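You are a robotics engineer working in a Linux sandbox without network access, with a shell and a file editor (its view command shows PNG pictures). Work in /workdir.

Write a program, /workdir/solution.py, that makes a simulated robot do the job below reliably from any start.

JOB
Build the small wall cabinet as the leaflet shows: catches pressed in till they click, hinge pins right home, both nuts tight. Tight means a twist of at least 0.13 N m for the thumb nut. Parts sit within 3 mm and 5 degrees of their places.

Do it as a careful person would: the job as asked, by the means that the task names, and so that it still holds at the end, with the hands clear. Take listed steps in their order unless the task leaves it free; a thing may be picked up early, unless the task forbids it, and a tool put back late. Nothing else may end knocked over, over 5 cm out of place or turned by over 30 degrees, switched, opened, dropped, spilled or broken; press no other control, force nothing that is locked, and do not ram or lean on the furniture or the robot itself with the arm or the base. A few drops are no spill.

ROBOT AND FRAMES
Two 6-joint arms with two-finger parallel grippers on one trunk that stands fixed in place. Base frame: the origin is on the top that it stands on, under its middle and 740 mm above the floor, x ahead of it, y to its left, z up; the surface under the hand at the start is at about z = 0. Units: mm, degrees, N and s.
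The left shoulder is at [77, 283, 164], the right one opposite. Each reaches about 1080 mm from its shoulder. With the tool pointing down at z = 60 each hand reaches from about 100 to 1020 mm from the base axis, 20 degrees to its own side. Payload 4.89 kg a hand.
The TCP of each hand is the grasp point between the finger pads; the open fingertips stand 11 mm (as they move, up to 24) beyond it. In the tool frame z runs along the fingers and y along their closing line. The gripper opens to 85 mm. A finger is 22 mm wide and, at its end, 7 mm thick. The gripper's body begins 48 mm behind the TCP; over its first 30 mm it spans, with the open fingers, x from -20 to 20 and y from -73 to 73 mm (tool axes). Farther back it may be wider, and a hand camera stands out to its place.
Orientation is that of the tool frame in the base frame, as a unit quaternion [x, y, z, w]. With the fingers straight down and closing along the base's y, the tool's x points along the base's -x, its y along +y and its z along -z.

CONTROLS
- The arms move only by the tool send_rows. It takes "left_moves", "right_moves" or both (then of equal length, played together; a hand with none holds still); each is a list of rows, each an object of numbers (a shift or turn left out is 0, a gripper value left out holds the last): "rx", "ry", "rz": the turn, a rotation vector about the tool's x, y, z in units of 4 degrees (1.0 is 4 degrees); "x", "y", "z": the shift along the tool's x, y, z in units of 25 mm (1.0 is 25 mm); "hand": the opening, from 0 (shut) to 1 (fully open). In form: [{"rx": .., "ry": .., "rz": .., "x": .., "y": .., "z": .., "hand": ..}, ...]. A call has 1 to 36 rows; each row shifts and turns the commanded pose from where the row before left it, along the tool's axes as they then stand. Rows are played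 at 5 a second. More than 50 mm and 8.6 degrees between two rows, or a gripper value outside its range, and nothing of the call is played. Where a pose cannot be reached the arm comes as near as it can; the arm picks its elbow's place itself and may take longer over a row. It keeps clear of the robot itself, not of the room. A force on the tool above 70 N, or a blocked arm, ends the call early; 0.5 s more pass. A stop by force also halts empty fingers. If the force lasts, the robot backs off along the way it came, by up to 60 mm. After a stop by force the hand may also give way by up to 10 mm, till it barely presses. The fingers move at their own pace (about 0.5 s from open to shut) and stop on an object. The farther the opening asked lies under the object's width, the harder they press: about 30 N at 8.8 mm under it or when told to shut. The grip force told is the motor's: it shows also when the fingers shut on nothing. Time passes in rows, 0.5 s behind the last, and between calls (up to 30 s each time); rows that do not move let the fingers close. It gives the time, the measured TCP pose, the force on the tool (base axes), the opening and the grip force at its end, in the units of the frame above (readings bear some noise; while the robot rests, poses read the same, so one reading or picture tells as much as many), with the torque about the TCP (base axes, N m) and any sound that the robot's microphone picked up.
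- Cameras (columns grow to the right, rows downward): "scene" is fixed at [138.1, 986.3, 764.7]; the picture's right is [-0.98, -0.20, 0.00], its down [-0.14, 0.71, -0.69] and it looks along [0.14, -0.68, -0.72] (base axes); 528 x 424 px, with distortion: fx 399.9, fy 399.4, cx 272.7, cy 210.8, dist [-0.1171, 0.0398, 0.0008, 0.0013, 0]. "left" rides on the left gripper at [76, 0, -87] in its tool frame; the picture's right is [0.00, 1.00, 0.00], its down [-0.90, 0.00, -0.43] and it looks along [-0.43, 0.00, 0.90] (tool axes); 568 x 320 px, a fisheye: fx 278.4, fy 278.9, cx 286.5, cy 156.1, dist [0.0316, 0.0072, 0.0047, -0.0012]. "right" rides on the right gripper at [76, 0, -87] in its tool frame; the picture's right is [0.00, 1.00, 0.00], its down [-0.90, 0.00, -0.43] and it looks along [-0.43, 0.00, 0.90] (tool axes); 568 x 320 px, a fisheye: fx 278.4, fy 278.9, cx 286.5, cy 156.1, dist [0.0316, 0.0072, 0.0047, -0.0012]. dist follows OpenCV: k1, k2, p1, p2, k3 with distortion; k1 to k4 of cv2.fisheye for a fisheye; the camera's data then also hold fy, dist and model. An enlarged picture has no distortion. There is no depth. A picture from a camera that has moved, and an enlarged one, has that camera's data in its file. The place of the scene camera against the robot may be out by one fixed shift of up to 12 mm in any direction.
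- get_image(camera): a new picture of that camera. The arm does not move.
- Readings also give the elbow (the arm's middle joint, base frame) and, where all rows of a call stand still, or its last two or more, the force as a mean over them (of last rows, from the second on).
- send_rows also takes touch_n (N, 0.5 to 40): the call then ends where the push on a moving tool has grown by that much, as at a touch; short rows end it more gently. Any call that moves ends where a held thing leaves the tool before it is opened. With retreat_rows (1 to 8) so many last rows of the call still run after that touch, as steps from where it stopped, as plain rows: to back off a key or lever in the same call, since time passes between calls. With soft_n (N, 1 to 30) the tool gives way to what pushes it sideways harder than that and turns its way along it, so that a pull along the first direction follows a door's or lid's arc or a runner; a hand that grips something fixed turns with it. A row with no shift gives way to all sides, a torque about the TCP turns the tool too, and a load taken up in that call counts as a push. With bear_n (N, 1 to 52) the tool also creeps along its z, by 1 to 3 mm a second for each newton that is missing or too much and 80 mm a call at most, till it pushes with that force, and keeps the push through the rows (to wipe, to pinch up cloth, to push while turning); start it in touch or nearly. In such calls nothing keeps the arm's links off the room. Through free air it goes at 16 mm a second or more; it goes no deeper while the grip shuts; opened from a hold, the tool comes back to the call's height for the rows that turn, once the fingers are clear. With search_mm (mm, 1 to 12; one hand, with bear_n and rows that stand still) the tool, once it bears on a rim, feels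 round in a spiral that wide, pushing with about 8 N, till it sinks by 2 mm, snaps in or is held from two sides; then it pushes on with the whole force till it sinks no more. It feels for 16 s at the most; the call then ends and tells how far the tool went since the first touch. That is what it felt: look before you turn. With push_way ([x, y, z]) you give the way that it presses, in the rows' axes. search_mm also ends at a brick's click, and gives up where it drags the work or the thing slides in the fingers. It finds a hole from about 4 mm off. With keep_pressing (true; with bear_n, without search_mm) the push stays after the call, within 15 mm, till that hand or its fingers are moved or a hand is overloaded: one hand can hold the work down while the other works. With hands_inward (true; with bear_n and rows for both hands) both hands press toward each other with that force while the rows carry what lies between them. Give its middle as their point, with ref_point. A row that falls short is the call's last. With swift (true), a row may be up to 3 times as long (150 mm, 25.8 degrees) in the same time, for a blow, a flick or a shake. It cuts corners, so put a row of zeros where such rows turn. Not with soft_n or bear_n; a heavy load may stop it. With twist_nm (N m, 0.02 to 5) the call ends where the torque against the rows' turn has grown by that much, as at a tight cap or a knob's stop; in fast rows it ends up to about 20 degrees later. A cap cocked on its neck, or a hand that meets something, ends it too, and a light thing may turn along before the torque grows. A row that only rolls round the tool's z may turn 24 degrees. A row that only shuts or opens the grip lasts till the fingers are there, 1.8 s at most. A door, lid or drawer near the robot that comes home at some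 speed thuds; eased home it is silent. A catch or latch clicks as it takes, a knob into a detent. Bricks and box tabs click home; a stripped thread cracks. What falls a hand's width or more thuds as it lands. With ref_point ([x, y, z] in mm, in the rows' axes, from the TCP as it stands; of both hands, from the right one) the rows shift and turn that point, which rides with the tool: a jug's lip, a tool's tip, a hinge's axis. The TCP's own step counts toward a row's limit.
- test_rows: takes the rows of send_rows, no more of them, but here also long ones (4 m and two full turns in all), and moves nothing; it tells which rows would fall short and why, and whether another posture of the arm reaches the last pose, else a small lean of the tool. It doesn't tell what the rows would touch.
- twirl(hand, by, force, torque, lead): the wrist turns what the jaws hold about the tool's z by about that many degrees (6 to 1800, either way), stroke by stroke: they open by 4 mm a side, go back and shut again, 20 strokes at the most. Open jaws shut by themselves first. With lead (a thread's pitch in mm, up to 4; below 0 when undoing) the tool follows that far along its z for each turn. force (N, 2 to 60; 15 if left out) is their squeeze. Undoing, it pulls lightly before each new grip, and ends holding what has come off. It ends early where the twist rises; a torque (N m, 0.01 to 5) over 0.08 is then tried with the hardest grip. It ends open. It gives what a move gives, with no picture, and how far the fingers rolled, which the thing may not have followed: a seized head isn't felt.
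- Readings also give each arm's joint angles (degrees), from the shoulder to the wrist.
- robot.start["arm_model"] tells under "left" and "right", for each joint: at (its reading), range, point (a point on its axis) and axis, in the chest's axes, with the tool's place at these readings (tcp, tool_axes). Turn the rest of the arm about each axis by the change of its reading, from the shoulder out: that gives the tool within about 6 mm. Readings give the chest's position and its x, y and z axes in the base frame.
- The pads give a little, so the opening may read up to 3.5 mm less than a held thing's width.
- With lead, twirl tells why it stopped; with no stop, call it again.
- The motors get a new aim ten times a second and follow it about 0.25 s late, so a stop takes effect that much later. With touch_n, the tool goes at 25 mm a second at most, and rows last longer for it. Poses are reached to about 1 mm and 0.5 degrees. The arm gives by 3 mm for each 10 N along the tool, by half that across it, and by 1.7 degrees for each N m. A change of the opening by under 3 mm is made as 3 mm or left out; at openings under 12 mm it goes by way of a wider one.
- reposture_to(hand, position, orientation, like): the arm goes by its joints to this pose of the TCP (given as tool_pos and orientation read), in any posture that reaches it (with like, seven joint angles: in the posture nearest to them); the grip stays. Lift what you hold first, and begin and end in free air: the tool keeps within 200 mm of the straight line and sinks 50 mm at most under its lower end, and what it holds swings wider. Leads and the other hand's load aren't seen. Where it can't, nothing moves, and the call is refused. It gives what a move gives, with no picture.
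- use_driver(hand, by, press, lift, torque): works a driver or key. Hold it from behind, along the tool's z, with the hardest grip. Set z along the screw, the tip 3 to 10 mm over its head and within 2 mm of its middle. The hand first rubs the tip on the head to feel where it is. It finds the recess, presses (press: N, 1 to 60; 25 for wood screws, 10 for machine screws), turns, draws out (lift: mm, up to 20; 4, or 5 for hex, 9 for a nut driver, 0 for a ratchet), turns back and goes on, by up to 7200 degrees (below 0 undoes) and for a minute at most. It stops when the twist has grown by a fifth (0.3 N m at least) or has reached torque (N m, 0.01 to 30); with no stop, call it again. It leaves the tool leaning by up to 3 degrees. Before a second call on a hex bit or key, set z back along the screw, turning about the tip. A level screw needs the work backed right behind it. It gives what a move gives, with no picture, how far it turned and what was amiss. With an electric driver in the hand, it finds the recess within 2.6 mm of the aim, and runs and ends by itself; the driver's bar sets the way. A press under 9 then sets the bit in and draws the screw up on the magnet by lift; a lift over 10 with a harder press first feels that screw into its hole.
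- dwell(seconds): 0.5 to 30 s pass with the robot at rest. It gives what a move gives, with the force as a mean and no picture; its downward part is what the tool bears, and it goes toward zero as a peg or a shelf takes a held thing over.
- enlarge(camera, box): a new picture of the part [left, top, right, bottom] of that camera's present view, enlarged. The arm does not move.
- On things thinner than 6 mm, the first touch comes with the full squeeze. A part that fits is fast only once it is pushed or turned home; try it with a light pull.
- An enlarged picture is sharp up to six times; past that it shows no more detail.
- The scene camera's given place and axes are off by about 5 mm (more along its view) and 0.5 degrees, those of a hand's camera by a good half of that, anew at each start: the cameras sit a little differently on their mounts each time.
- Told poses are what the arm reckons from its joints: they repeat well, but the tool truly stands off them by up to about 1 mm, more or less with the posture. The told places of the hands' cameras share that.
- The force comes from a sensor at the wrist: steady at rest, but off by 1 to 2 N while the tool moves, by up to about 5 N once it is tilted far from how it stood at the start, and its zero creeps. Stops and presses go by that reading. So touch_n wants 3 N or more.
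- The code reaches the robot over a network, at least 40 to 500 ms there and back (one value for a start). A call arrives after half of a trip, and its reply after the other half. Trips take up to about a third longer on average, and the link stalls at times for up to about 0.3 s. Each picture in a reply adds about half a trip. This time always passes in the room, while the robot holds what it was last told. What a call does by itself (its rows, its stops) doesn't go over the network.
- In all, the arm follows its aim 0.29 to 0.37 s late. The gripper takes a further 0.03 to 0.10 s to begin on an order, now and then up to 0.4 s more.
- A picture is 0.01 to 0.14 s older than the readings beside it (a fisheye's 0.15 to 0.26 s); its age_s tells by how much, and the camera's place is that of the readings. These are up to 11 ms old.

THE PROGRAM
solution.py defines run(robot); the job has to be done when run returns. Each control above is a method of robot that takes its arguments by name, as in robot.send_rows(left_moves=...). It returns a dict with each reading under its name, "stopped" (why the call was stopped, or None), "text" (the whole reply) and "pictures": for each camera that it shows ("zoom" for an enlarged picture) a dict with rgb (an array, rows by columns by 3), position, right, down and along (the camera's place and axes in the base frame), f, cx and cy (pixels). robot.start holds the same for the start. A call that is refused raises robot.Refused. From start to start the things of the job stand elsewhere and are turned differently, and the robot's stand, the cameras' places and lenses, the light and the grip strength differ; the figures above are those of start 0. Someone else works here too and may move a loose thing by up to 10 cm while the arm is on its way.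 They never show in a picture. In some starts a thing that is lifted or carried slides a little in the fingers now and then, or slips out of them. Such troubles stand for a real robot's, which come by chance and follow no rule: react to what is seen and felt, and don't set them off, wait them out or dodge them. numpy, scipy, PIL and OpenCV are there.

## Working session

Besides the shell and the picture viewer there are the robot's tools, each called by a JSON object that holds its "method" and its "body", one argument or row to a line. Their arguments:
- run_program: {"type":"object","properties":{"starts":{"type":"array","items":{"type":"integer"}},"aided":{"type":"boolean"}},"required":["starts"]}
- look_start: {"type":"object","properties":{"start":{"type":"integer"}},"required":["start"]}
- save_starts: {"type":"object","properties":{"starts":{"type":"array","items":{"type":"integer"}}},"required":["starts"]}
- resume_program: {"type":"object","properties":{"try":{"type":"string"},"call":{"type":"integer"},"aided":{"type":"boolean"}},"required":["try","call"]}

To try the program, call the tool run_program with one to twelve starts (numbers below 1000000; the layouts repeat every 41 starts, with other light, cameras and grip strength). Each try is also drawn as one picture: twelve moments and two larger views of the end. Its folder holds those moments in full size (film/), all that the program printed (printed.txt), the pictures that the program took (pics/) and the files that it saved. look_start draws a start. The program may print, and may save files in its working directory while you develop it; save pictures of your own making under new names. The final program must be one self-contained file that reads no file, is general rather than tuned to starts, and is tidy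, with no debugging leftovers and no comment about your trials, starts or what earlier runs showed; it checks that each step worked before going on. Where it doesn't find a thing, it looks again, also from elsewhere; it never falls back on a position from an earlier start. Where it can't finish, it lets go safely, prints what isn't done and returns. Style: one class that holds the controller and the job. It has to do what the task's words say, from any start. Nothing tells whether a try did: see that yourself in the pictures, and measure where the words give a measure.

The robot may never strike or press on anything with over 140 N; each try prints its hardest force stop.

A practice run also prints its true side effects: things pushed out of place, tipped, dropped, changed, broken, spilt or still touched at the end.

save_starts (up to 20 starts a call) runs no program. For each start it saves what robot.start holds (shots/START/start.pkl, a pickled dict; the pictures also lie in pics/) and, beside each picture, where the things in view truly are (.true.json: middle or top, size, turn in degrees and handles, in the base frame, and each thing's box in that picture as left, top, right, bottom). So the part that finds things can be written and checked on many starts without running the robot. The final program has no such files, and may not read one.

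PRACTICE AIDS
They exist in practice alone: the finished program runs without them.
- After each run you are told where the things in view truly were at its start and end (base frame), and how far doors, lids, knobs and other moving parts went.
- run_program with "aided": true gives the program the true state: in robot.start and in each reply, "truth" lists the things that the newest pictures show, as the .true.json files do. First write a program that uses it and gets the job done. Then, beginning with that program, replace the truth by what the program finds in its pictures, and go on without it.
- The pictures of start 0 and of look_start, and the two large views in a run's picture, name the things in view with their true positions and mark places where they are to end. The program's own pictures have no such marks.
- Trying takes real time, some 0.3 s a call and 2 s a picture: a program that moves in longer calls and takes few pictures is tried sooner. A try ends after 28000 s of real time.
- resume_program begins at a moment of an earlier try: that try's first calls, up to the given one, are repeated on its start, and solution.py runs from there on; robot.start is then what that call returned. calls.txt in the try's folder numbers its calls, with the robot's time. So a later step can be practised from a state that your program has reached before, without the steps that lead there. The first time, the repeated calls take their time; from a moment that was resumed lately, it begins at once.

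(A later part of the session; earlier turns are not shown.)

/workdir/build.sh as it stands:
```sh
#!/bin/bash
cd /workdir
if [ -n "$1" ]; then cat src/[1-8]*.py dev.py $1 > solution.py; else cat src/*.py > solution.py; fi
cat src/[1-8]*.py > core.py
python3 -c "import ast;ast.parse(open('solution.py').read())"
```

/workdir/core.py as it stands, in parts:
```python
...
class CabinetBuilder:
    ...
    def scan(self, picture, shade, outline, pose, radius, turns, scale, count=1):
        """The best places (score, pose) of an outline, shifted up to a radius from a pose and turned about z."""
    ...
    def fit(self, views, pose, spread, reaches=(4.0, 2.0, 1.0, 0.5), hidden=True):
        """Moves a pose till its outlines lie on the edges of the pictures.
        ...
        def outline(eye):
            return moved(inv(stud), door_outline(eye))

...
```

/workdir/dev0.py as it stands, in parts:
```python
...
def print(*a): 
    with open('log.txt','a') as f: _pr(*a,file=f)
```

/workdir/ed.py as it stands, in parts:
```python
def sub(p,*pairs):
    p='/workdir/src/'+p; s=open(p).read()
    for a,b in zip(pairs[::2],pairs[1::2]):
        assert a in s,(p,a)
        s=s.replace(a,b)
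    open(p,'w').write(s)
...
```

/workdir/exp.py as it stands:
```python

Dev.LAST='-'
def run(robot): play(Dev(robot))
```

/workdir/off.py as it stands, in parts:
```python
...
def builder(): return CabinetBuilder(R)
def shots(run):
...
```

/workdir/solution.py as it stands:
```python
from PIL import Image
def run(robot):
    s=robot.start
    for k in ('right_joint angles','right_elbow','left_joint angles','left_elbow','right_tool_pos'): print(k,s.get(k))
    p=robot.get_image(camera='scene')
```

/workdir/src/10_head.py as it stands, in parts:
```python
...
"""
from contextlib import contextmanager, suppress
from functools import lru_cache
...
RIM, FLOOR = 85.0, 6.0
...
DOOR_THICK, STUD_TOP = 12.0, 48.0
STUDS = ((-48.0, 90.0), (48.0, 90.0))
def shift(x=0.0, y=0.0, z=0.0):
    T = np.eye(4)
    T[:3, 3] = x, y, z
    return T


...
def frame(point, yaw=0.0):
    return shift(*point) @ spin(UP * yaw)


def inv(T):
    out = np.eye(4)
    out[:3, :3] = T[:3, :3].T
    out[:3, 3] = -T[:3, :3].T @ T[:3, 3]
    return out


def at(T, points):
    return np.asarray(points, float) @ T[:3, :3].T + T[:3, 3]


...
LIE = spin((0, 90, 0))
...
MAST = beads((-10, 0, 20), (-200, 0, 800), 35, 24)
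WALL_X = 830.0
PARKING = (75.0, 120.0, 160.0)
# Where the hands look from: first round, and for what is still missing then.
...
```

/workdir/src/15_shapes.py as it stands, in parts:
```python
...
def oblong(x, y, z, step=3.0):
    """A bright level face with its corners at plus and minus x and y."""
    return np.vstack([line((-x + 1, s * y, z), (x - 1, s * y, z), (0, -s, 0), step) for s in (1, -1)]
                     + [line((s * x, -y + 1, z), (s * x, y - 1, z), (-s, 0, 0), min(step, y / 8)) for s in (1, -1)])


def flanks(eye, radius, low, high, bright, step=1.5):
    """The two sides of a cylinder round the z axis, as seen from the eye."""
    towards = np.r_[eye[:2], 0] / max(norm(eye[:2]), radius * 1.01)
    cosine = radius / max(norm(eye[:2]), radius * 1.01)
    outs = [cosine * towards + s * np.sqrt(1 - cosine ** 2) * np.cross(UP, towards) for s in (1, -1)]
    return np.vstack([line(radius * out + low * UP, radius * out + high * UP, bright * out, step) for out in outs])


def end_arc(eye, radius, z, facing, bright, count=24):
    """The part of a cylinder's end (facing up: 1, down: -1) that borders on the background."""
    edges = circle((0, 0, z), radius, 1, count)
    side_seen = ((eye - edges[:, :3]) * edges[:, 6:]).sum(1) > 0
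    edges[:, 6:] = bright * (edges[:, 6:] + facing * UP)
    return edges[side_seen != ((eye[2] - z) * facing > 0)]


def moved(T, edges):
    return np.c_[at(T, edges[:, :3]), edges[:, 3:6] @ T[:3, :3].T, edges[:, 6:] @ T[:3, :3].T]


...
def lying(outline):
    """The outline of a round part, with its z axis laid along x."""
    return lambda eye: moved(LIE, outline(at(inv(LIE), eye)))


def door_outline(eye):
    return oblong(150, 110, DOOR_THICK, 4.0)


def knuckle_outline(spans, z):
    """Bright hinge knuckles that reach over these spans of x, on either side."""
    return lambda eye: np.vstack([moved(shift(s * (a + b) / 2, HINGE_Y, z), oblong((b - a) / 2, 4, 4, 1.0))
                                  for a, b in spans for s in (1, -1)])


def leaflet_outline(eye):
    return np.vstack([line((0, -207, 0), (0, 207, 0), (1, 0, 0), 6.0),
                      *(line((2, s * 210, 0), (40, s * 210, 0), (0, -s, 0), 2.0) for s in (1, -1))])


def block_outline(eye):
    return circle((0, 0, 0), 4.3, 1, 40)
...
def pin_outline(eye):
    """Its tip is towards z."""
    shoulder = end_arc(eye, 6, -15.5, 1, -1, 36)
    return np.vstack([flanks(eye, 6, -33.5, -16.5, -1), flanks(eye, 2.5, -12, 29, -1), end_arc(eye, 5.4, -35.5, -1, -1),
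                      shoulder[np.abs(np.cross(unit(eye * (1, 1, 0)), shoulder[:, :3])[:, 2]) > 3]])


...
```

```bash
cd /workdir && cat src/60_job* src/70_run* src/90_main*; cat dev.py; cat mkexp.py
```

```text
    # ------------------------------------------------------------------ the job

    def prepare(self):
        """Looks over the table and gauges both cameras."""
        if self.cabinet is None:
            self.survey()
        for hand in HANDS:
            if hand not in self.calibrated:
                self.calibrate(hand)

    def make_room(self):
        """Draws the cabinet nearer if the leaflet stands in the way of a hinge pin."""
        ends = np.c_[at(self.cabinet.pose, [(s * 232, HINGE_Y, HINGE_Z - 6) for s in (1, -1)]), (8, 8)]
        others = [thing for thing in self.things if thing.name != "leaflet"]
        lack = 10 - self.clearance(ends, others)
        self.note("room", round(lack, 1))
        if lack < 3:
            return
        walls = [self.cabinet.pose @ frame((s * 144, 25, RIM), 90 + flip) @ from_above(-20, 12.0)[0]
                 for s in (1, -1) for flip in (0, 180)]
        near = sorted(walls, key=lambda T: T[0, 3])[:2]
        free = self.clearance(np.c_[at(self.cabinet.pose, filling("cabinet")[:, :3]), filling("cabinet")[:, 3]],
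                              [self.cabinet, *self.loose("leaflet")])
        pull = np.array([-min(1.15 * lack, free - 3, 35), 0, 0])
        self.note("pull", pull, free)
        for hand, T in sorted(((hand, T) for hand in HANDS for T in near), key=lambda way: -self.ease(*way, 30, self.cabinet, 60)):
            if self.go(hand, shift(z=60) @ T, [T, shift(*pull) @ T], opening=34):
                if self.lower(hand, T, beyond=0) < 3:
                    self.grip(hand, 0)
                    self.slide(hand, pull, step=3, rest=2)
                    self.set_cabinet(shift(*pull) @ self.cabinet.pose)
                    self.grip(hand, 34)
                self.back_off(hand, 80)
                self.look_for_cabinet(hand)
                return

    def insert(self, hand, seat, entry, force=5.0):
        """Lowers the held part by `entry` into its seat, feeling for the way in if it bears on the rim."""
        goal = self.aim(hand, seat)
        self.settle(hand, shift(z=entry + 9) @ goal)
        seated = min(entry / 2, 12)
        short = self.lower(hand, goal, force)
        self.note("  short", round(short, 2))
        for _ in range(2):
            if short > seated:
                self.feel_in(hand)
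                short = self.lower(hand, goal, force + 2)
                self.note("  short", round(short, 2), at(inv(goal), self.pose(hand)[:3, 3]).round(2))
        if short > seated:
            self.slide(hand, UP * (entry + 25 - short), step=15)
            raise RuntimeError("the " + self.held[hand].name + " did not go in")

    def inspect(self, hand, thing):
        self.shoot(hand, at(thing.pose, corners(thing.name, 12)))

    def set_in(self, name, seat, entry):
        """Puts a board or a rail into its grooves, or a spacer or the bar on the studs."""
        hand, seat = self.bring(name, seat, UP * (entry + 22))
        thing = self.held[hand]
        self.insert(hand, seat, entry)
        self.release(hand, seat, back=entry + 50)
        self.inspect(hand, thing)

    def stand_up(self):
        """Turns a lying catch on to its stem, with a grip that leans over its magnet."""
        if not self.loose("lying catch"):
            return
        catch = ([thing for thing in self.held.values() if thing is not None] + self.loose("lying catch"))[0]
        places = [frame(spot + 10.5 * UP, yaw) @ inv(LIE) for spot in self.free_spots(catch)[:4] for yaw in range(0, 360, 45)]
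        hand = self.fetch("lying catch", places)
        catch = self.held[hand]
        self.put_down(hand, places)
        catch.name, catch.pose = "standing catch", frame(catch.pose[:3, 3])

    def set_catch(self, block):
        if not self.loose("standing catch", "lying catch"):
            self.survey()
        if not self.loose("standing catch"):
            self.stand_up()
        hand, seat = self.bring("standing catch", frame((*block, BLOCK_TOP + 2.5)), UP * 38)
        catch, goal = self.held[hand], self.aim(hand, seat)
        self.settle(hand, shift(z=16) @ goal)
        short = self.lower(hand, goal, 6)
        heard = self.state["text"]
        if "snap" not in heard and short > 4:
            heard += self.feel_in(hand, 12)["text"]
        if "snap" not in heard:
            heard += self.send(hand, [{}] * 8, bear_n=25)["text"]
        self.note("  short", round(short, 2), at(inv(goal), self.pose(hand)[:3, 3]).round(2))
        if "snap" not in heard:
            self.slide(hand, UP * 35, step=15)
            raise RuntimeError("the catch did not click")
        self.release(hand, seat, back=50)
        self.inspect(hand, catch)

    def set_door(self):
        seat, hinge, slowly = frame((0, 0, RIM)), (0, HINGE_Y, 0), {"step": 20, "turn": 3, "rest": 5}
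        hand = self.fetch("door", [self.cabinet.pose @ seat])
        door = self.held[hand]
        self.measure_door(hand)
        for aside in (130, 90, 60):
            if self.go(hand, shift(*self.cabinet.pose[:3, :3] @ (0, -aside, 100)) @ self.aim(hand, seat), **slowly):
                self.measure_door(hand)
                picture = self.shoot(hand, at(self.cabinet.pose, [(x, y, RIM) for x in (-170, 170) for y in (0, 130)]))
                if not (self.find_cabinet(picture) or self.find_cabinet(picture, 120)):
                    self.note("cabinet unseen")
                break
        if not self.go(hand, shift(z=30) @ self.aim(hand, seat), [self.aim(hand, seat)], **slowly):
            raise RuntimeError("no way to the cabinet with the door")
        for _ in range(5):
            pose = self.measure_door(hand)
            if abs(turn_between(pose, self.cabinet.pose)[2]) < 0.35 and norm(turn_between(pose, self.cabinet.pose)) < 1:
                break
            self.move(hand, shift(z=24) @ self.aim(hand, seat), step=5, turn=1, rest=4)
        miss = at(self.cabinet.pose @ seat, hinge) - at(pose, hinge)
        goal = shift(*miss) @ self.pose(hand)
        for sideways in (0, 1.2, -1.2):
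            self.settle(hand, shift(*self.cabinet.pose[:3, :3] @ (sideways, 0, 18)) @ goal, turns=False)
            short = self.lower(hand, goal, 5, 3, 2.5)
            self.note("  short", round(short, 2), self.force(hand), self.torque(hand))
            if short < 2.5:
                break
            self.slide(hand, UP * (20 - short), step=4)
        else:
            raise RuntimeError("the door's knuckles did not go between the cabinet's")
        self.release(hand, seat, 20, 100)
        picture = self.look_for_cabinet(hand)

    def set_pin(self, side):
        seat = frame((side * 134.5, HINGE_Y, HINGE_Z), 90 + 90 * side)
        hand, seat = self.bring("pin", seat, np.array([side * 56.0, 0, 22]))
        pin = self.held[hand]
        out = side * self.cabinet.pose[:3, 0]
        self.settle(hand, shift(*out * 54) @ self.aim(hand, seat), out * 3)
        for push in (14, 60, 60, 60):
            before = self.cabinet.pose
            remaining = (self.pose(hand) - self.aim(hand, seat))[:3, 3] @ out
            self.note("  pin", round(remaining, 2), at(inv(self.aim(hand, seat)), self.pose(hand)[:3, 3]).round(2), self.force(hand))
            if remaining < 1.0:
                break
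            self.slide(hand, -out * min(push, remaining + 2), step=3, touch_n=12, rest=3)
            if not self.glance(hand):
                self.note("  no glance")
            if push == 14 and (before - self.cabinet.pose)[:3, 3] @ out > 3:
                self.slide(hand, out * 14, step=5)
                self.back_off(hand, 30)
                raise RuntimeError("the pin missed its hole")
        self.release(hand, seat, back=50)
        self.inspect(hand, pin)

    def set_nut(self, stud):
        hand, seat = self.bring("nut", frame((*stud, RIM + 48.5)), UP * 28)
        nut, goal = self.held[hand], self.aim(hand, seat)
        self.settle(hand, shift(z=15) @ goal)
        self.note("  short", round(self.lower(hand, goal, 4), 2))
        self.feel_in(hand)
        self.note("  felt", at(inv(goal), self.pose(hand)[:3, 3]).round(2))
        self.held[hand], rolled = None, 0
        for _ in range(3):
            reply = self.call("twirl", hand=hand, by=1200, force=15, torque=0.17, lead=1.0)
            if reply["stopped"]:
                break
        self.held[hand] = nut
        self.note("  end", at(inv(goal), self.pose(hand)[:3, 3]).round(2))
        self.release(hand, seat, back=50)
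        self.inspect(hand, nut)

    def steps(self):
        yield "looking over the table", self.prepare, ()
        yield "making room", self.make_room, ()
        for i, block in enumerate(BLOCKS, 1):
            yield f"catch {i}", self.set_catch, (block,)
        for i, x in enumerate(GROOVES, 1):
            yield f"shelf {i}", self.set_in, ("shelf", frame((x, 0, FLOOR + 36), 90), RIM - FLOOR)
        yield "divider", self.set_in, ("divider", frame((0, 0, FLOOR + 29)), RIM - FLOOR)
        for i, x in enumerate(NOTCHES, 1):
            yield f"rail {i}", self.set_in, ("rail", frame((x, 0, NOTCH_FLOOR + 4), 90), RIM - NOTCH_FLOOR)
        yield "door", self.set_door, ()
        for i, side in enumerate(sorted((1, -1), key=lambda side: -side * self.cabinet.pose[0, 0]), 1):
            yield f"hinge pin {i}", self.set_pin, (side,)
        for i, stud in enumerate(STUDS, 1):
            yield f"spacer {i}", self.set_in, ("spacer", frame((*stud, RIM + 22)), STUD_TOP - DOOR_THICK)
        yield "pull bar", self.set_in, ("bar", frame((0, STUDS[0][1], RIM + 36)), STUD_TOP - 32)
        for i, stud in enumerate(STUDS, 1):
            yield f"nut {i}", self.set_nut, (stud,)

    def attempt(self, label, step, arguments):
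        """Does a step, trying again after a setback; False if it cannot be done."""
        for _ in range(4):
            try:
                step(*arguments)
                return True
            except (RuntimeError, self.robot.Refused) as setback:
                print(label + ":", setback)
                self.note("SETBACK", label, setback)
        return False

    def let_go(self, hand):
        """Sets down what the hand holds, if anything, and takes the hand out of the way."""
        thing = self.held[hand]
        if thing is not None:
            self.put_down(hand, [frame(spot + UP * min(KINDS[thing.name].heights), yaw)
                                 for spot in self.free_spots(thing) for yaw in range(0, 360, 90)])
        self.park(hand)

    def run(self):
        steps = self.steps()
        for label, step, arguments in steps:
            if not self.attempt(label, step, arguments):
                print("Not done:", ", ".join([label] + [later for later, _, _ in steps]))
                break
        else:
            print("The cabinet is built.")
        for hand in HANDS:
            self.attempt("clearing the " + hand + " hand", self.let_go, (hand,))


def run(robot):
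    CabinetBuilder(robot).run()

import pickle, time, traceback, base64, zlib
np.set_printoptions(precision=2, suppress=True, linewidth=200)
def log(*a):
    with open('log.txt','a') as f: print(*a,file=f)
def brief(r):
    known=('clock','left_','right_','chest','left joints','right joints')
    return ' / '.join(l for l in r['text'].split('\n') if not l.startswith(known))
class Stop(BaseException): pass
class Dev(CabinetBuilder):
    LAST=None; SKIP=(); GO_ON=True
    def __init__(s,robot):
        s.truth=robot.start.get('truth') or []; s.ncall=0; s.tag=''; s.done=[]
        super().__init__(robot)
    def call(s,name,**k):
        try: r=super().call(name,**k)
        except s.robot.Refused as e: log('  #%d REFUSED'%s.ncall,name,e); raise
        s.ncall+=1
        if r.get('truth'): s.truth=r['truth']
        b=brief(r)
        if name in('send_rows','twirl','reposture_to','dwell') and (b or set(k)-{'left_moves','right_moves','seconds'}):
            h=k.get('hand') or ('left' if 'left_moves' in k else 'right')
            log('  #%d %.0fs'%(s.ncall,r['clock']),name[:5],h[0],' '.join('%s=%s'%(a,v) for a,v in k.items() if 'moves' not in a and a!='hand'),r[h+'_tool_pos'],'F',r[h+'_contact_force'],'T',r[h+'_ft_torque'],'w',r[h+'_gripper_width'],'|',b.replace('the commanded pose now lies on the row\'s line, as far along as the tool got','').replace('the force on the tool changed by as much as was asked','touch'))
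        if name=='test_rows' and b!='every row is in reach': log('  #%d test'%s.ncall,b[:200])
        return r
    def shoot(s,hand,points):
        p=super().shoot(hand,points)
        q=dict(p,rgb=None,free=np.packbits(p['free']),mount=s.mount[hand],truth=s.truth,tag=s.tag,call=s.ncall,things=[(t.name,t.pose,t.seat,t.in_hand,t is s.held[hand]) for t in s.things]); p['call']=s.ncall
        pickle.dump(q,open('p%03d.pkl'%s.ncall,'wb'))
        return p
    def note(s,*w): log('#%d'%s.ncall,*w)
    def save(s,tag):
        d={k:v for k,v in s.__dict__.items() if k not in('robot','state','truth')}; d['lens']={h:dict(v,rgb=np.zeros((320,568,0))) for h,v in d['lens'].items()}
        pickle.dump(d,open('state_%s.pkl'%tag.replace(' ','_'),'wb')); log('== %s at call %d, %.0f s, cpu %.0f'%(tag,s.ncall,s.state['clock'],time.process_time()))
    @classmethod
    def resume(cls,robot,blob):
        s=cls(robot) if 'arm_model' in robot.start and 'left' in robot.start.get('pictures',{}) else cls.__new__(cls)
        s.robot=robot; s.state=robot.start; s.truth=[]
        s.__dict__.update(pickle.loads(zlib.decompress(base64.b64decode(blob))))
        return s
    def attempt(s,label,step,arguments):
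        if label in s.done or label in s.SKIP: return True
        s.tag=label; s.call('dwell',seconds=0.5); s.save(label)
        ok=super().attempt(label,step,arguments); s.done.append(label)
        if not ok and s.GO_ON and not label.startswith(('look','clear')):
            print('SKIPPED',label); ok=True
            for h in HANDS:
                if s.held[h] is not None: super().attempt('x',s.let_go,(h,))
        if label==s.LAST: s.call('dwell',seconds=0.5); s.save('last'); raise Stop
        return ok
def play(s):
    try: s.run()
    except Stop: pass
    except Exception: log(traceback.format_exc()[-900:]); print('CRASH',s.tag)
    log('== end %.0f s, cpu %.0f'%(s.state['clock'],time.process_time()))
"""mkexp.py LAST|- [state.pkl|-] [extra.py] : builds a dev solution.py that stops after step LAST, optionally resumed"""
import sys,pickle,base64,subprocess,zlib
a=sys.argv[1:]+['-']*3
t='\nDev.LAST=%r\n'%a[0]
if a[2]!='-': t+=open(a[2]).read()
if a[1]!='-':
    t+='BLOB=%r\ndef run(robot): play(Dev.resume(robot,BLOB))\n'%base64.b64encode(zlib.compress(open(a[1],'rb').read()))
    print('resume at call',pickle.load(open(a[1],'rb'))['ncall'])
else: t+='def run(robot): play(Dev(robot))\n'
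open('exp.py','w').write(t); subprocess.run(['./build.sh','exp.py'])
```

```bash
cd /workdir && cat off.py t7.py t8.py t9.py ed.py lg.sh; ls runs | tail -20
```

```text
import glob, pickle, os, sys, json
import numpy as np, cv2
from PIL import Image, ImageDraw
from core import *
np.set_printoptions(precision=2, suppress=True, linewidth=170)
class R: start=pickle.load(open('/workdir/shots/9/start.pkl','rb'))
def builder(): return CabinetBuilder(R)
def shots(run):
    fs=sorted(glob.glob(run+'/p[0-9]*.pkl'),key=lambda f:int(os.path.basename(f)[1:-4])); ims=sorted(glob.glob(run+'/pics/*zoom.png'),key=lambda f:int(os.path.basename(f).split('_')[0]))
    out=[]
    for f,i in zip(fs,ims[len(ims)-len(fs):]):
        p=pickle.load(open(f,'rb')); p['rgb']=np.array(Image.open(i).convert('RGB'),np.float32); p['file']=i; out.append(p)
        if 'free' in p: p['free']=np.unpackbits(p['free']).reshape(568,568)
        else:
            s=builder(); s.state=dict(s.state); h=p['hand']; o=OTHER[h]; s.state[h+'_gripper_width']=p['width']; T=s.parked(o)
            s.state[o+'_tool_pos']=T[:3,3]; s.state[o+'_orientation']=Rotation.from_matrix(T[:3,:3]).as_quat(); p['free']=s.free_view(p)
    return out
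def draw(s,p,items,scale=1,crop=None):
    im=Image.fromarray(p['rgb'].astype('u1')).resize((568*scale,568*scale),Image.BICUBIC); d=ImageDraw.Draw(im); allp=[]
    for T,outline,*col in items:
        Tc=inv(s.camera(p))@T; e=outline(inv(Tc)[:3,3]); P=at(Tc,e[:,:3]); ok=s.in_sight(p,P)
        for (u,v),o in zip((s.project(p,P)+.5)*scale-.5,ok):
            d.ellipse([u-.6,v-.6,u+.6,v+.6],fill=(col[0] if col else (255,0,0)) if o else (0,120,255)); allp.append((u,v))
    if crop:
        a=np.array(allp); c=(a.min(0)+a.max(0))/2; im=im.crop((c[0]-crop,c[1]-crop,c[0]+crop,c[1]+crop))
    return im
def sheet(ims,out='view/a.png',cols=4,size=400,labels=None):
    rows=(len(ims)+cols-1)//cols; M=Image.new('RGB',(cols*size,rows*size))
    for k,i in enumerate(ims):
        if isinstance(i,np.ndarray): i=Image.fromarray(i.clip(0,255).astype('u1'))
        i=i.resize((size,size*i.height//i.width),Image.LANCZOS)
        if labels: ImageDraw.Draw(i).text((3,3),str(labels[k]),fill=(255,255,0))
        M.paste(i,(k%cols*size,k//cols*size))
    M.save(out)
def truth_cab(p):
    c=[t for t in p['truth'] if t['name']=='small cabinet'][0]
    return frame((*c['centre'][:2],0),c['yaw'])@shift(0,6.75,0)
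def overlay(p,names=None,scale=2):
    s=builder(); s.mount[p['hand']]=p['mount']; items=[]
    for n,pose,seat,in_hand,held in p['things']:
        if KINDS[n].outline and (names is None or n in names): items.append((p['tool']@in_hand if held else pose,KINDS[n].outline,(0,255,0) if held else (255,0,0)))
    return draw(s,p,items,scale)
def pick(run,calls): 
    P={p['call']:p for p in shots(run)}; return [P[c] for c in calls] if calls else list(P.values())
from off import *
def face(eye):
    edges = oblong(150, 110, DOOR_THICK, 4.0)
    outside = -((eye - edges[:, :3]) * edges[:, 6:]).sum(1) / max(eye[2] - DOOR_THICK, 1)
    recess = oblong(110, 70, DOOR_THICK, 4.0); recess[:,6:]*=-1
    return np.vstack([edges[(outside < -0.01) | (outside > 0.25)], recess])
def studs(eye,which):
    out=[]
    for x,y in which:
        T=shift(x,y,STUD_TOP); e=at(inv(T),eye)
        out.append(moved(T,np.vstack([flanks(e,2.9,-32,-2,1,1.0)])))
    return np.vstack(out)
s=builder()
for n in (0,1,3,4,5,9,14,15,18,23,25,28):
    P=[p for p in shots('runs/023_start%d'%n) if p['tag']=='door']
    H=[p for p in P if not any(t[4] for t in p['things']) and p['width']<7]
    ih=[t[3] for t in H[0]['things'] if t[0]=='door'][0]; st=at(inv(ih),(0,0,18)); stud=shift(*st); far=[(-np.sign(st[0])*48,90)]
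    out=[]
    for p in H[:6]:
        s.mount[p['hand']]=p['mount']
        res=[]
        for o in (lambda e:moved(inv(stud),np.vstack([face(at(stud,e)),studs(at(stud,e),far)])),lambda e:moved(inv(stud),studs(at(stud,e),far))):
            G=p['tool']@ih@stud
            if not res: sc,T0=s.scan(p,lightness,lambda e:moved(inv(stud),face(at(stud,e))),G,0.1,np.arange(-20,20.1),1.5)[0]
            T,sh=s.fit([(p,lightness,o)],T0 if not res else T,(.3,.3,.5,.6,.6,2) if not res else (0,0,0,0,0,1),(3,1.5,.7,.4))
            res.append((sh,(inv(G)@T)[:3,3],turn_between(G,T),wrap(yaw_of(T)-yaw_of(p['things'][0][1]))))
        out.append('%.2f %.2f %s %s'%(sc,res[0][0],res[0][1].round(1),res[0][2].round(2))+' stud %.2f rel %.2f'%(res[1][2][2],res[0][3]))
    print(n,st.round(1)); print('  '+'\n  '.join(out[:1]+out[2:5:2]+out[5:]))
from off import *
def upright(r,lo,hi): 
    return lambda eye: np.vstack([end_arc(eye,r,lo,-1,0,48),end_arc(eye,r,hi,1,0,48)])
def top_edges(L,h,z):
    return lambda eye: np.vstack([line((a*16,b*h,z),(a*(L-1),b*h,z),(0,0,0),2.0) for a in (1,-1) for b in (1,-1)]+[line((a*L,-h+.6,z),(a*L,h-.6,z),(0,0,0),.3) for a in (1,-1)])
def front(o,ih):
    def f(eye):
        e=o(eye); p=at(ih,e[:,:3]); return e[(p[:,0]>13)|(np.abs(p[:,1])<4.5)&(np.abs(p[:,0])<13)&(W>11)]
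    return f
O={'spacer':lambda eye:np.vstack([spacer_outline(eye)*(1,1,1,1,1,1,0,0,0),end_arc(eye,6.95,-10,-1,0,48)]),
   'nut':lambda eye:end_arc(eye,9.8,-8.5,-1,0,64),
   'standing catch':lambda eye:circle((0,0,9.5),7,0,48),
   'pin':KINDS['pin'].outline,'shelf':top_edges(102,3,36),'divider':top_edges(142,3,29),'bar':bar_outline,'rail':KINDS['rail'].outline}
s=builder(); res={}
for n in (0,1,3,4,5,9,14,15,18,23,25,28):
    P=shots('runs/023_start%d'%n)
    for k,p in enumerate(P):
        h=[t for t in p['things'] if t[4]]
        if not h or not k or P[k-1]['call']!=p['call']-1 or h[0][0] not in O: continue
        name,ih=h[0][0],h[0][3]; s.mount[p['hand']]=p['mount']; W=p['width']
        A=inv(ih)@shift(*at(ih,(0,0,0))*0)  # tool in part
        o=front(O[name],ih); oo=lambda eye:moved(ih,o(at(inv(ih),eye)))
        small=name in('spacer','nut','standing catch')
        C=shift(0,0,15); o2=lambda eye:moved(inv(C),oo(at(C,eye)))
        T,sh=s.fit([(p,KINDS[name].shade if name in('pin','rail') else lightness,o2)],p['tool']@C,(0,.5,4,0,0,0) if small else (2,.5,4,0,2,.5),(3,1.5,.7,.4),hidden=False)
        D=inv(p['tool']@C)@T; res.setdefault(name,[]).append((n,sh,*D[:3,3],*turn_between(np.eye(4),D)[1:]))
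for k,v in res.items():
    v=np.array(v); m=np.median(v[:,1:],0); print(k,len(v),'med',m,'mad',np.median(np.abs(v[:,1:]-m),0))
    for r in v:
        if np.abs(r[2:]-m[1:]).max()>1.6: print('   ',r.round(1))
from off import *
F={'end':lambda e:end_arc(e,5.4,-35.5,-1,-1,48),'sh':lambda e:(lambda sh:sh[np.abs(np.cross(unit(e*(1,1,0)),sh[:,:3])[:,2])>3])(end_arc(e,6,-15.5,1,-1,72)),
 'tip':lambda e:end_arc(e,1.0,35.5,1,-1,24),'taper':lambda e:np.vstack([line((k*2.3,0,30.3),(k*1.2,0,34.7),(-k,0,0),.4) for k in(1,-1)])}
s=builder()
for n in (0,1,3,4,5,9,14,15,18):
    P=shots('runs/023_start%d'%n)
    for k,p in enumerate(P[:-1]):
        if p['tag']=='hinge pin 1' and 24<p['width']<28:
            s.mount[p['hand']]=p['mount']; pins=[t[1] for t in p['things'] if t[0]=='pin']; T=min(pins,key=lambda T:norm(T[:2,3]-p['tool'][:2,3]))
            T=s.scan(p,yellowness,KINDS['pin'].outline,T,8,(-2,0,2),.7)[0][1]
            T,sh=s.fit([(p,yellowness,KINDS['pin'].outline)],T,(3,3,0,0,0,3),(2,1,.5,.3)); o=[]
            for name in('end','sh','tip'):
                Q,q=s.fit([(p,yellowness,lying(F[name]))],T,(2,0,0,0,0,0),(1.5,1,.5,.3)); o.append((inv(T)@Q)[0,3])
            print(n,round(sh,2),np.array(o)); break
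def sub(p,*pairs):
    p='/workdir/src/'+p; s=open(p).read()
    for a,b in zip(pairs[::2],pairs[1::2]):
        assert a in s,(p,a)
        s=s.replace(a,b)
    open(p,'w').write(s)
def block(p,start,end,new):
    p='/workdir/src/'+p; s=open(p).read(); i=s.index(start); j=s.index(end,i+1) if end else len(s)
    open(p,'w').write(s[:i]+new+s[j:])
#!/bin/bash
# lg.sh run from to : condensed log
sed -n "/$2/,/${3:-NEVER}/p" runs/$1/log.txt | sed -E 's/np\.float64\(([^)]*)\)/\1/g; s/array\(//g; s/ +/ /g; s/stopped in row [0-9]+ \((left|right) hand\): //; s/send_ //; s/, /,/g' | sed -E "s#(/ )?hardest press of base,trunk or arm so far: [0-9]+ N( / stops so far: [0-9]+)?##; s#(/ )?stops so far: [0-9]+##" | grep -v "^ *#[0-9]* [0-9]*s .*w [0-9.]* | *$" | grep -v " stock " | cut -c1-${W:-210}
019_start20
019_start5
019_start9
020_start12
020_start17
021_start12
022_start17
023_start0
023_start1
023_start14
023_start15
023_start18
023_start23
023_start25
023_start28
023_start3
023_start4
023_start5
023_start9
024_start14
```

```bash
cd /workdir && cp -r src src_bak_023 && cat > /tmp/e1.py <<'EOF'
from ed import *
sub('10_head.py','from contextlib import contextmanager, suppress','from contextlib import contextmanager','WALL_X = 830.0\n','')
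sub('15_shapes.py','''def door_outline(eye):
    return oblong(150, 110, DOOR_THICK, 4.0)
''','''def door_outline(eye):
    return oblong(150, 110, DOOR_THICK, 4.0)


def face_outline(eye):
    """The door's panel, and those outer edges that its narrow sides do not blur."""
    edges = door_outline(eye)
    outside = ((edges[:, :3] - eye) * edges[:, 6:]).sum(1) / max(eye[2] - DOOR_THICK, 1)
    panel = oblong(110, 70, DOOR_THICK, 4.0) * (1, 1, 1, 1, 1, 1, -1, -1, -1)
    return np.vstack([edges[(outside < -0.01) | (outside > 0.25)], panel])


def placed_at(T, outline):
    """An outline that stands at T in another frame."""
    return lambda eye: moved(T, outline(at(inv(T), eye)))
''','''    return lambda eye: moved(LIE, outline(at(inv(LIE), eye)))''','''    return placed_at(LIE, outline)''',
'''    shoulder = end_arc(eye, 6, -15.5, 1, -1, 36)
    return np.vstack([flanks(eye, 6, -33.5, -16.5, -1), flanks(eye, 2.5, -12, 29, -1), end_arc(eye, 5.4, -35.5, -1, -1),''',
'''    shoulder = end_arc(eye, 6, -15.5, 1, -1, 36)
    return np.vstack([flanks(eye, 6, -32.8, -16.5, -1), flanks(eye, 2.5, -12, 29, -1), end_arc(eye, 5.4, -34.65, -1, -1),
                      end_arc(eye, 1, 35.5, 1, -1, 16),''')
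EOF
python3 /tmp/e1.py 2>&1 || (cd /workdir && PYTHONPATH=. python3 /tmp/e1.py); ./build.sh
cat > t10.py <<'EOF'
from off import *
s=builder()
for n in (0,1,3,4,9,15,18,23,25,28):
    P=shots('runs/023_start%d'%n)
    for k,p in enumerate(P[:-1]):
        h=[t for t in p['things'] if t[4]]
        if p['tag'] in('spacer 1','spacer 2') and h and P[k+1]['call']==p['call']+1:
            d=[t for t in p['truth'] if 'door' in t['name']]
            q=P[k+1]; s.mount[p['hand']]=p['mount']
            G=p['things'][0][1]@shift(z=RIM)
            sc,T=s.scan(p,lightness,face_outline,G,14,np.arange(-3,3.1),1.5)[0]
            T,sh=s.fit([(p,lightness,face_outline)],T,(4,4,.5,.05,.05,2),(2.5,1.2,.6,.4))
            st=STUDS[int(p['tag'][-1])-1]; S=T@shift(*st,STUD_TOP)
            S1,s1=s.fit([(p,lightness,stud_outline)],S,(2,2,0,0,0,0),(2,1,.5,.3))
            S2,s2=s.fit([(q,lightness,stud_outline)],S,(2,2,0,0,0,0),(2,1,.5,.3))
            R=p['tool'][:3,:3].T
            print(n,p['call'],d and d[0]['centre'][2],'%.2f %.2f z%.1f'%(sc,sh,T[2,3]),'%.2f'%s1,(R@(S1-S)[:3,3])[:2],'%.2f'%s2,(R@(S2-S)[:3,3])[:2], d and (R@(np.r_[d[0]['centre'][:2],0]-at(T,(0,-6.75,0))))[:2])
EOF
python3 t10.py
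```

```text
0 461 [] 0.77 0.94 z84.0 0.96 [ 0.89 -0.11] 0.93 [0.03 0.15] []
0 489 [] 0.78 0.97 z84.9 1.00 [0.43 0.04] 0.94 [-0.19  0.38] []
1 563 [] 0.80 0.96 z84.9 1.00 [-0.23 -0.02] 0.96 [-0.06  0.18] []
1 678 [] 0.79 0.92 z85.0 0.81 [ 0.63 -0.17] 0.96 [0.02 0.1 ] []
3 503 [] 0.78 0.95 z84.2 0.96 [-0.11  0.07] 0.92 [0.06 0.22] []
3 525 [] 0.79 0.92 z84.3 1.00 [ 0.26 -0.29] 0.93 [-0.09  0.06] []
4 476 [] 0.81 0.97 z84.9 0.98 [ 0.5  -0.07] 0.94 [0.02 0.19] []
4 500 [] 0.80 0.95 z84.9 1.00 [ 0.36 -0.14] 0.98 [-0.04  0.15] []
9 399 [] 0.81 0.96 z85.0 0.96 [ 0.34 -0.16] 0.94 [0.01 0.14] []
9 424 [] 0.82 0.96 z84.8 0.92 [0.3  0.09] 0.98 [-0.22  0.29] []
15 527 [] 0.81 0.96 z85.1 0.98 [ 0.53 -0.02] 0.96 [0.1  0.21] []
15 556 [] 0.77 0.86 z85.1 0.92 [ 0.7  -0.12] 0.89 [ 0.44 -0.06] []
18 478 [] 0.82 0.98 z85.6 0.98 [ 0.25 -0.1 ] 0.98 [-0.15  0.24] []
```

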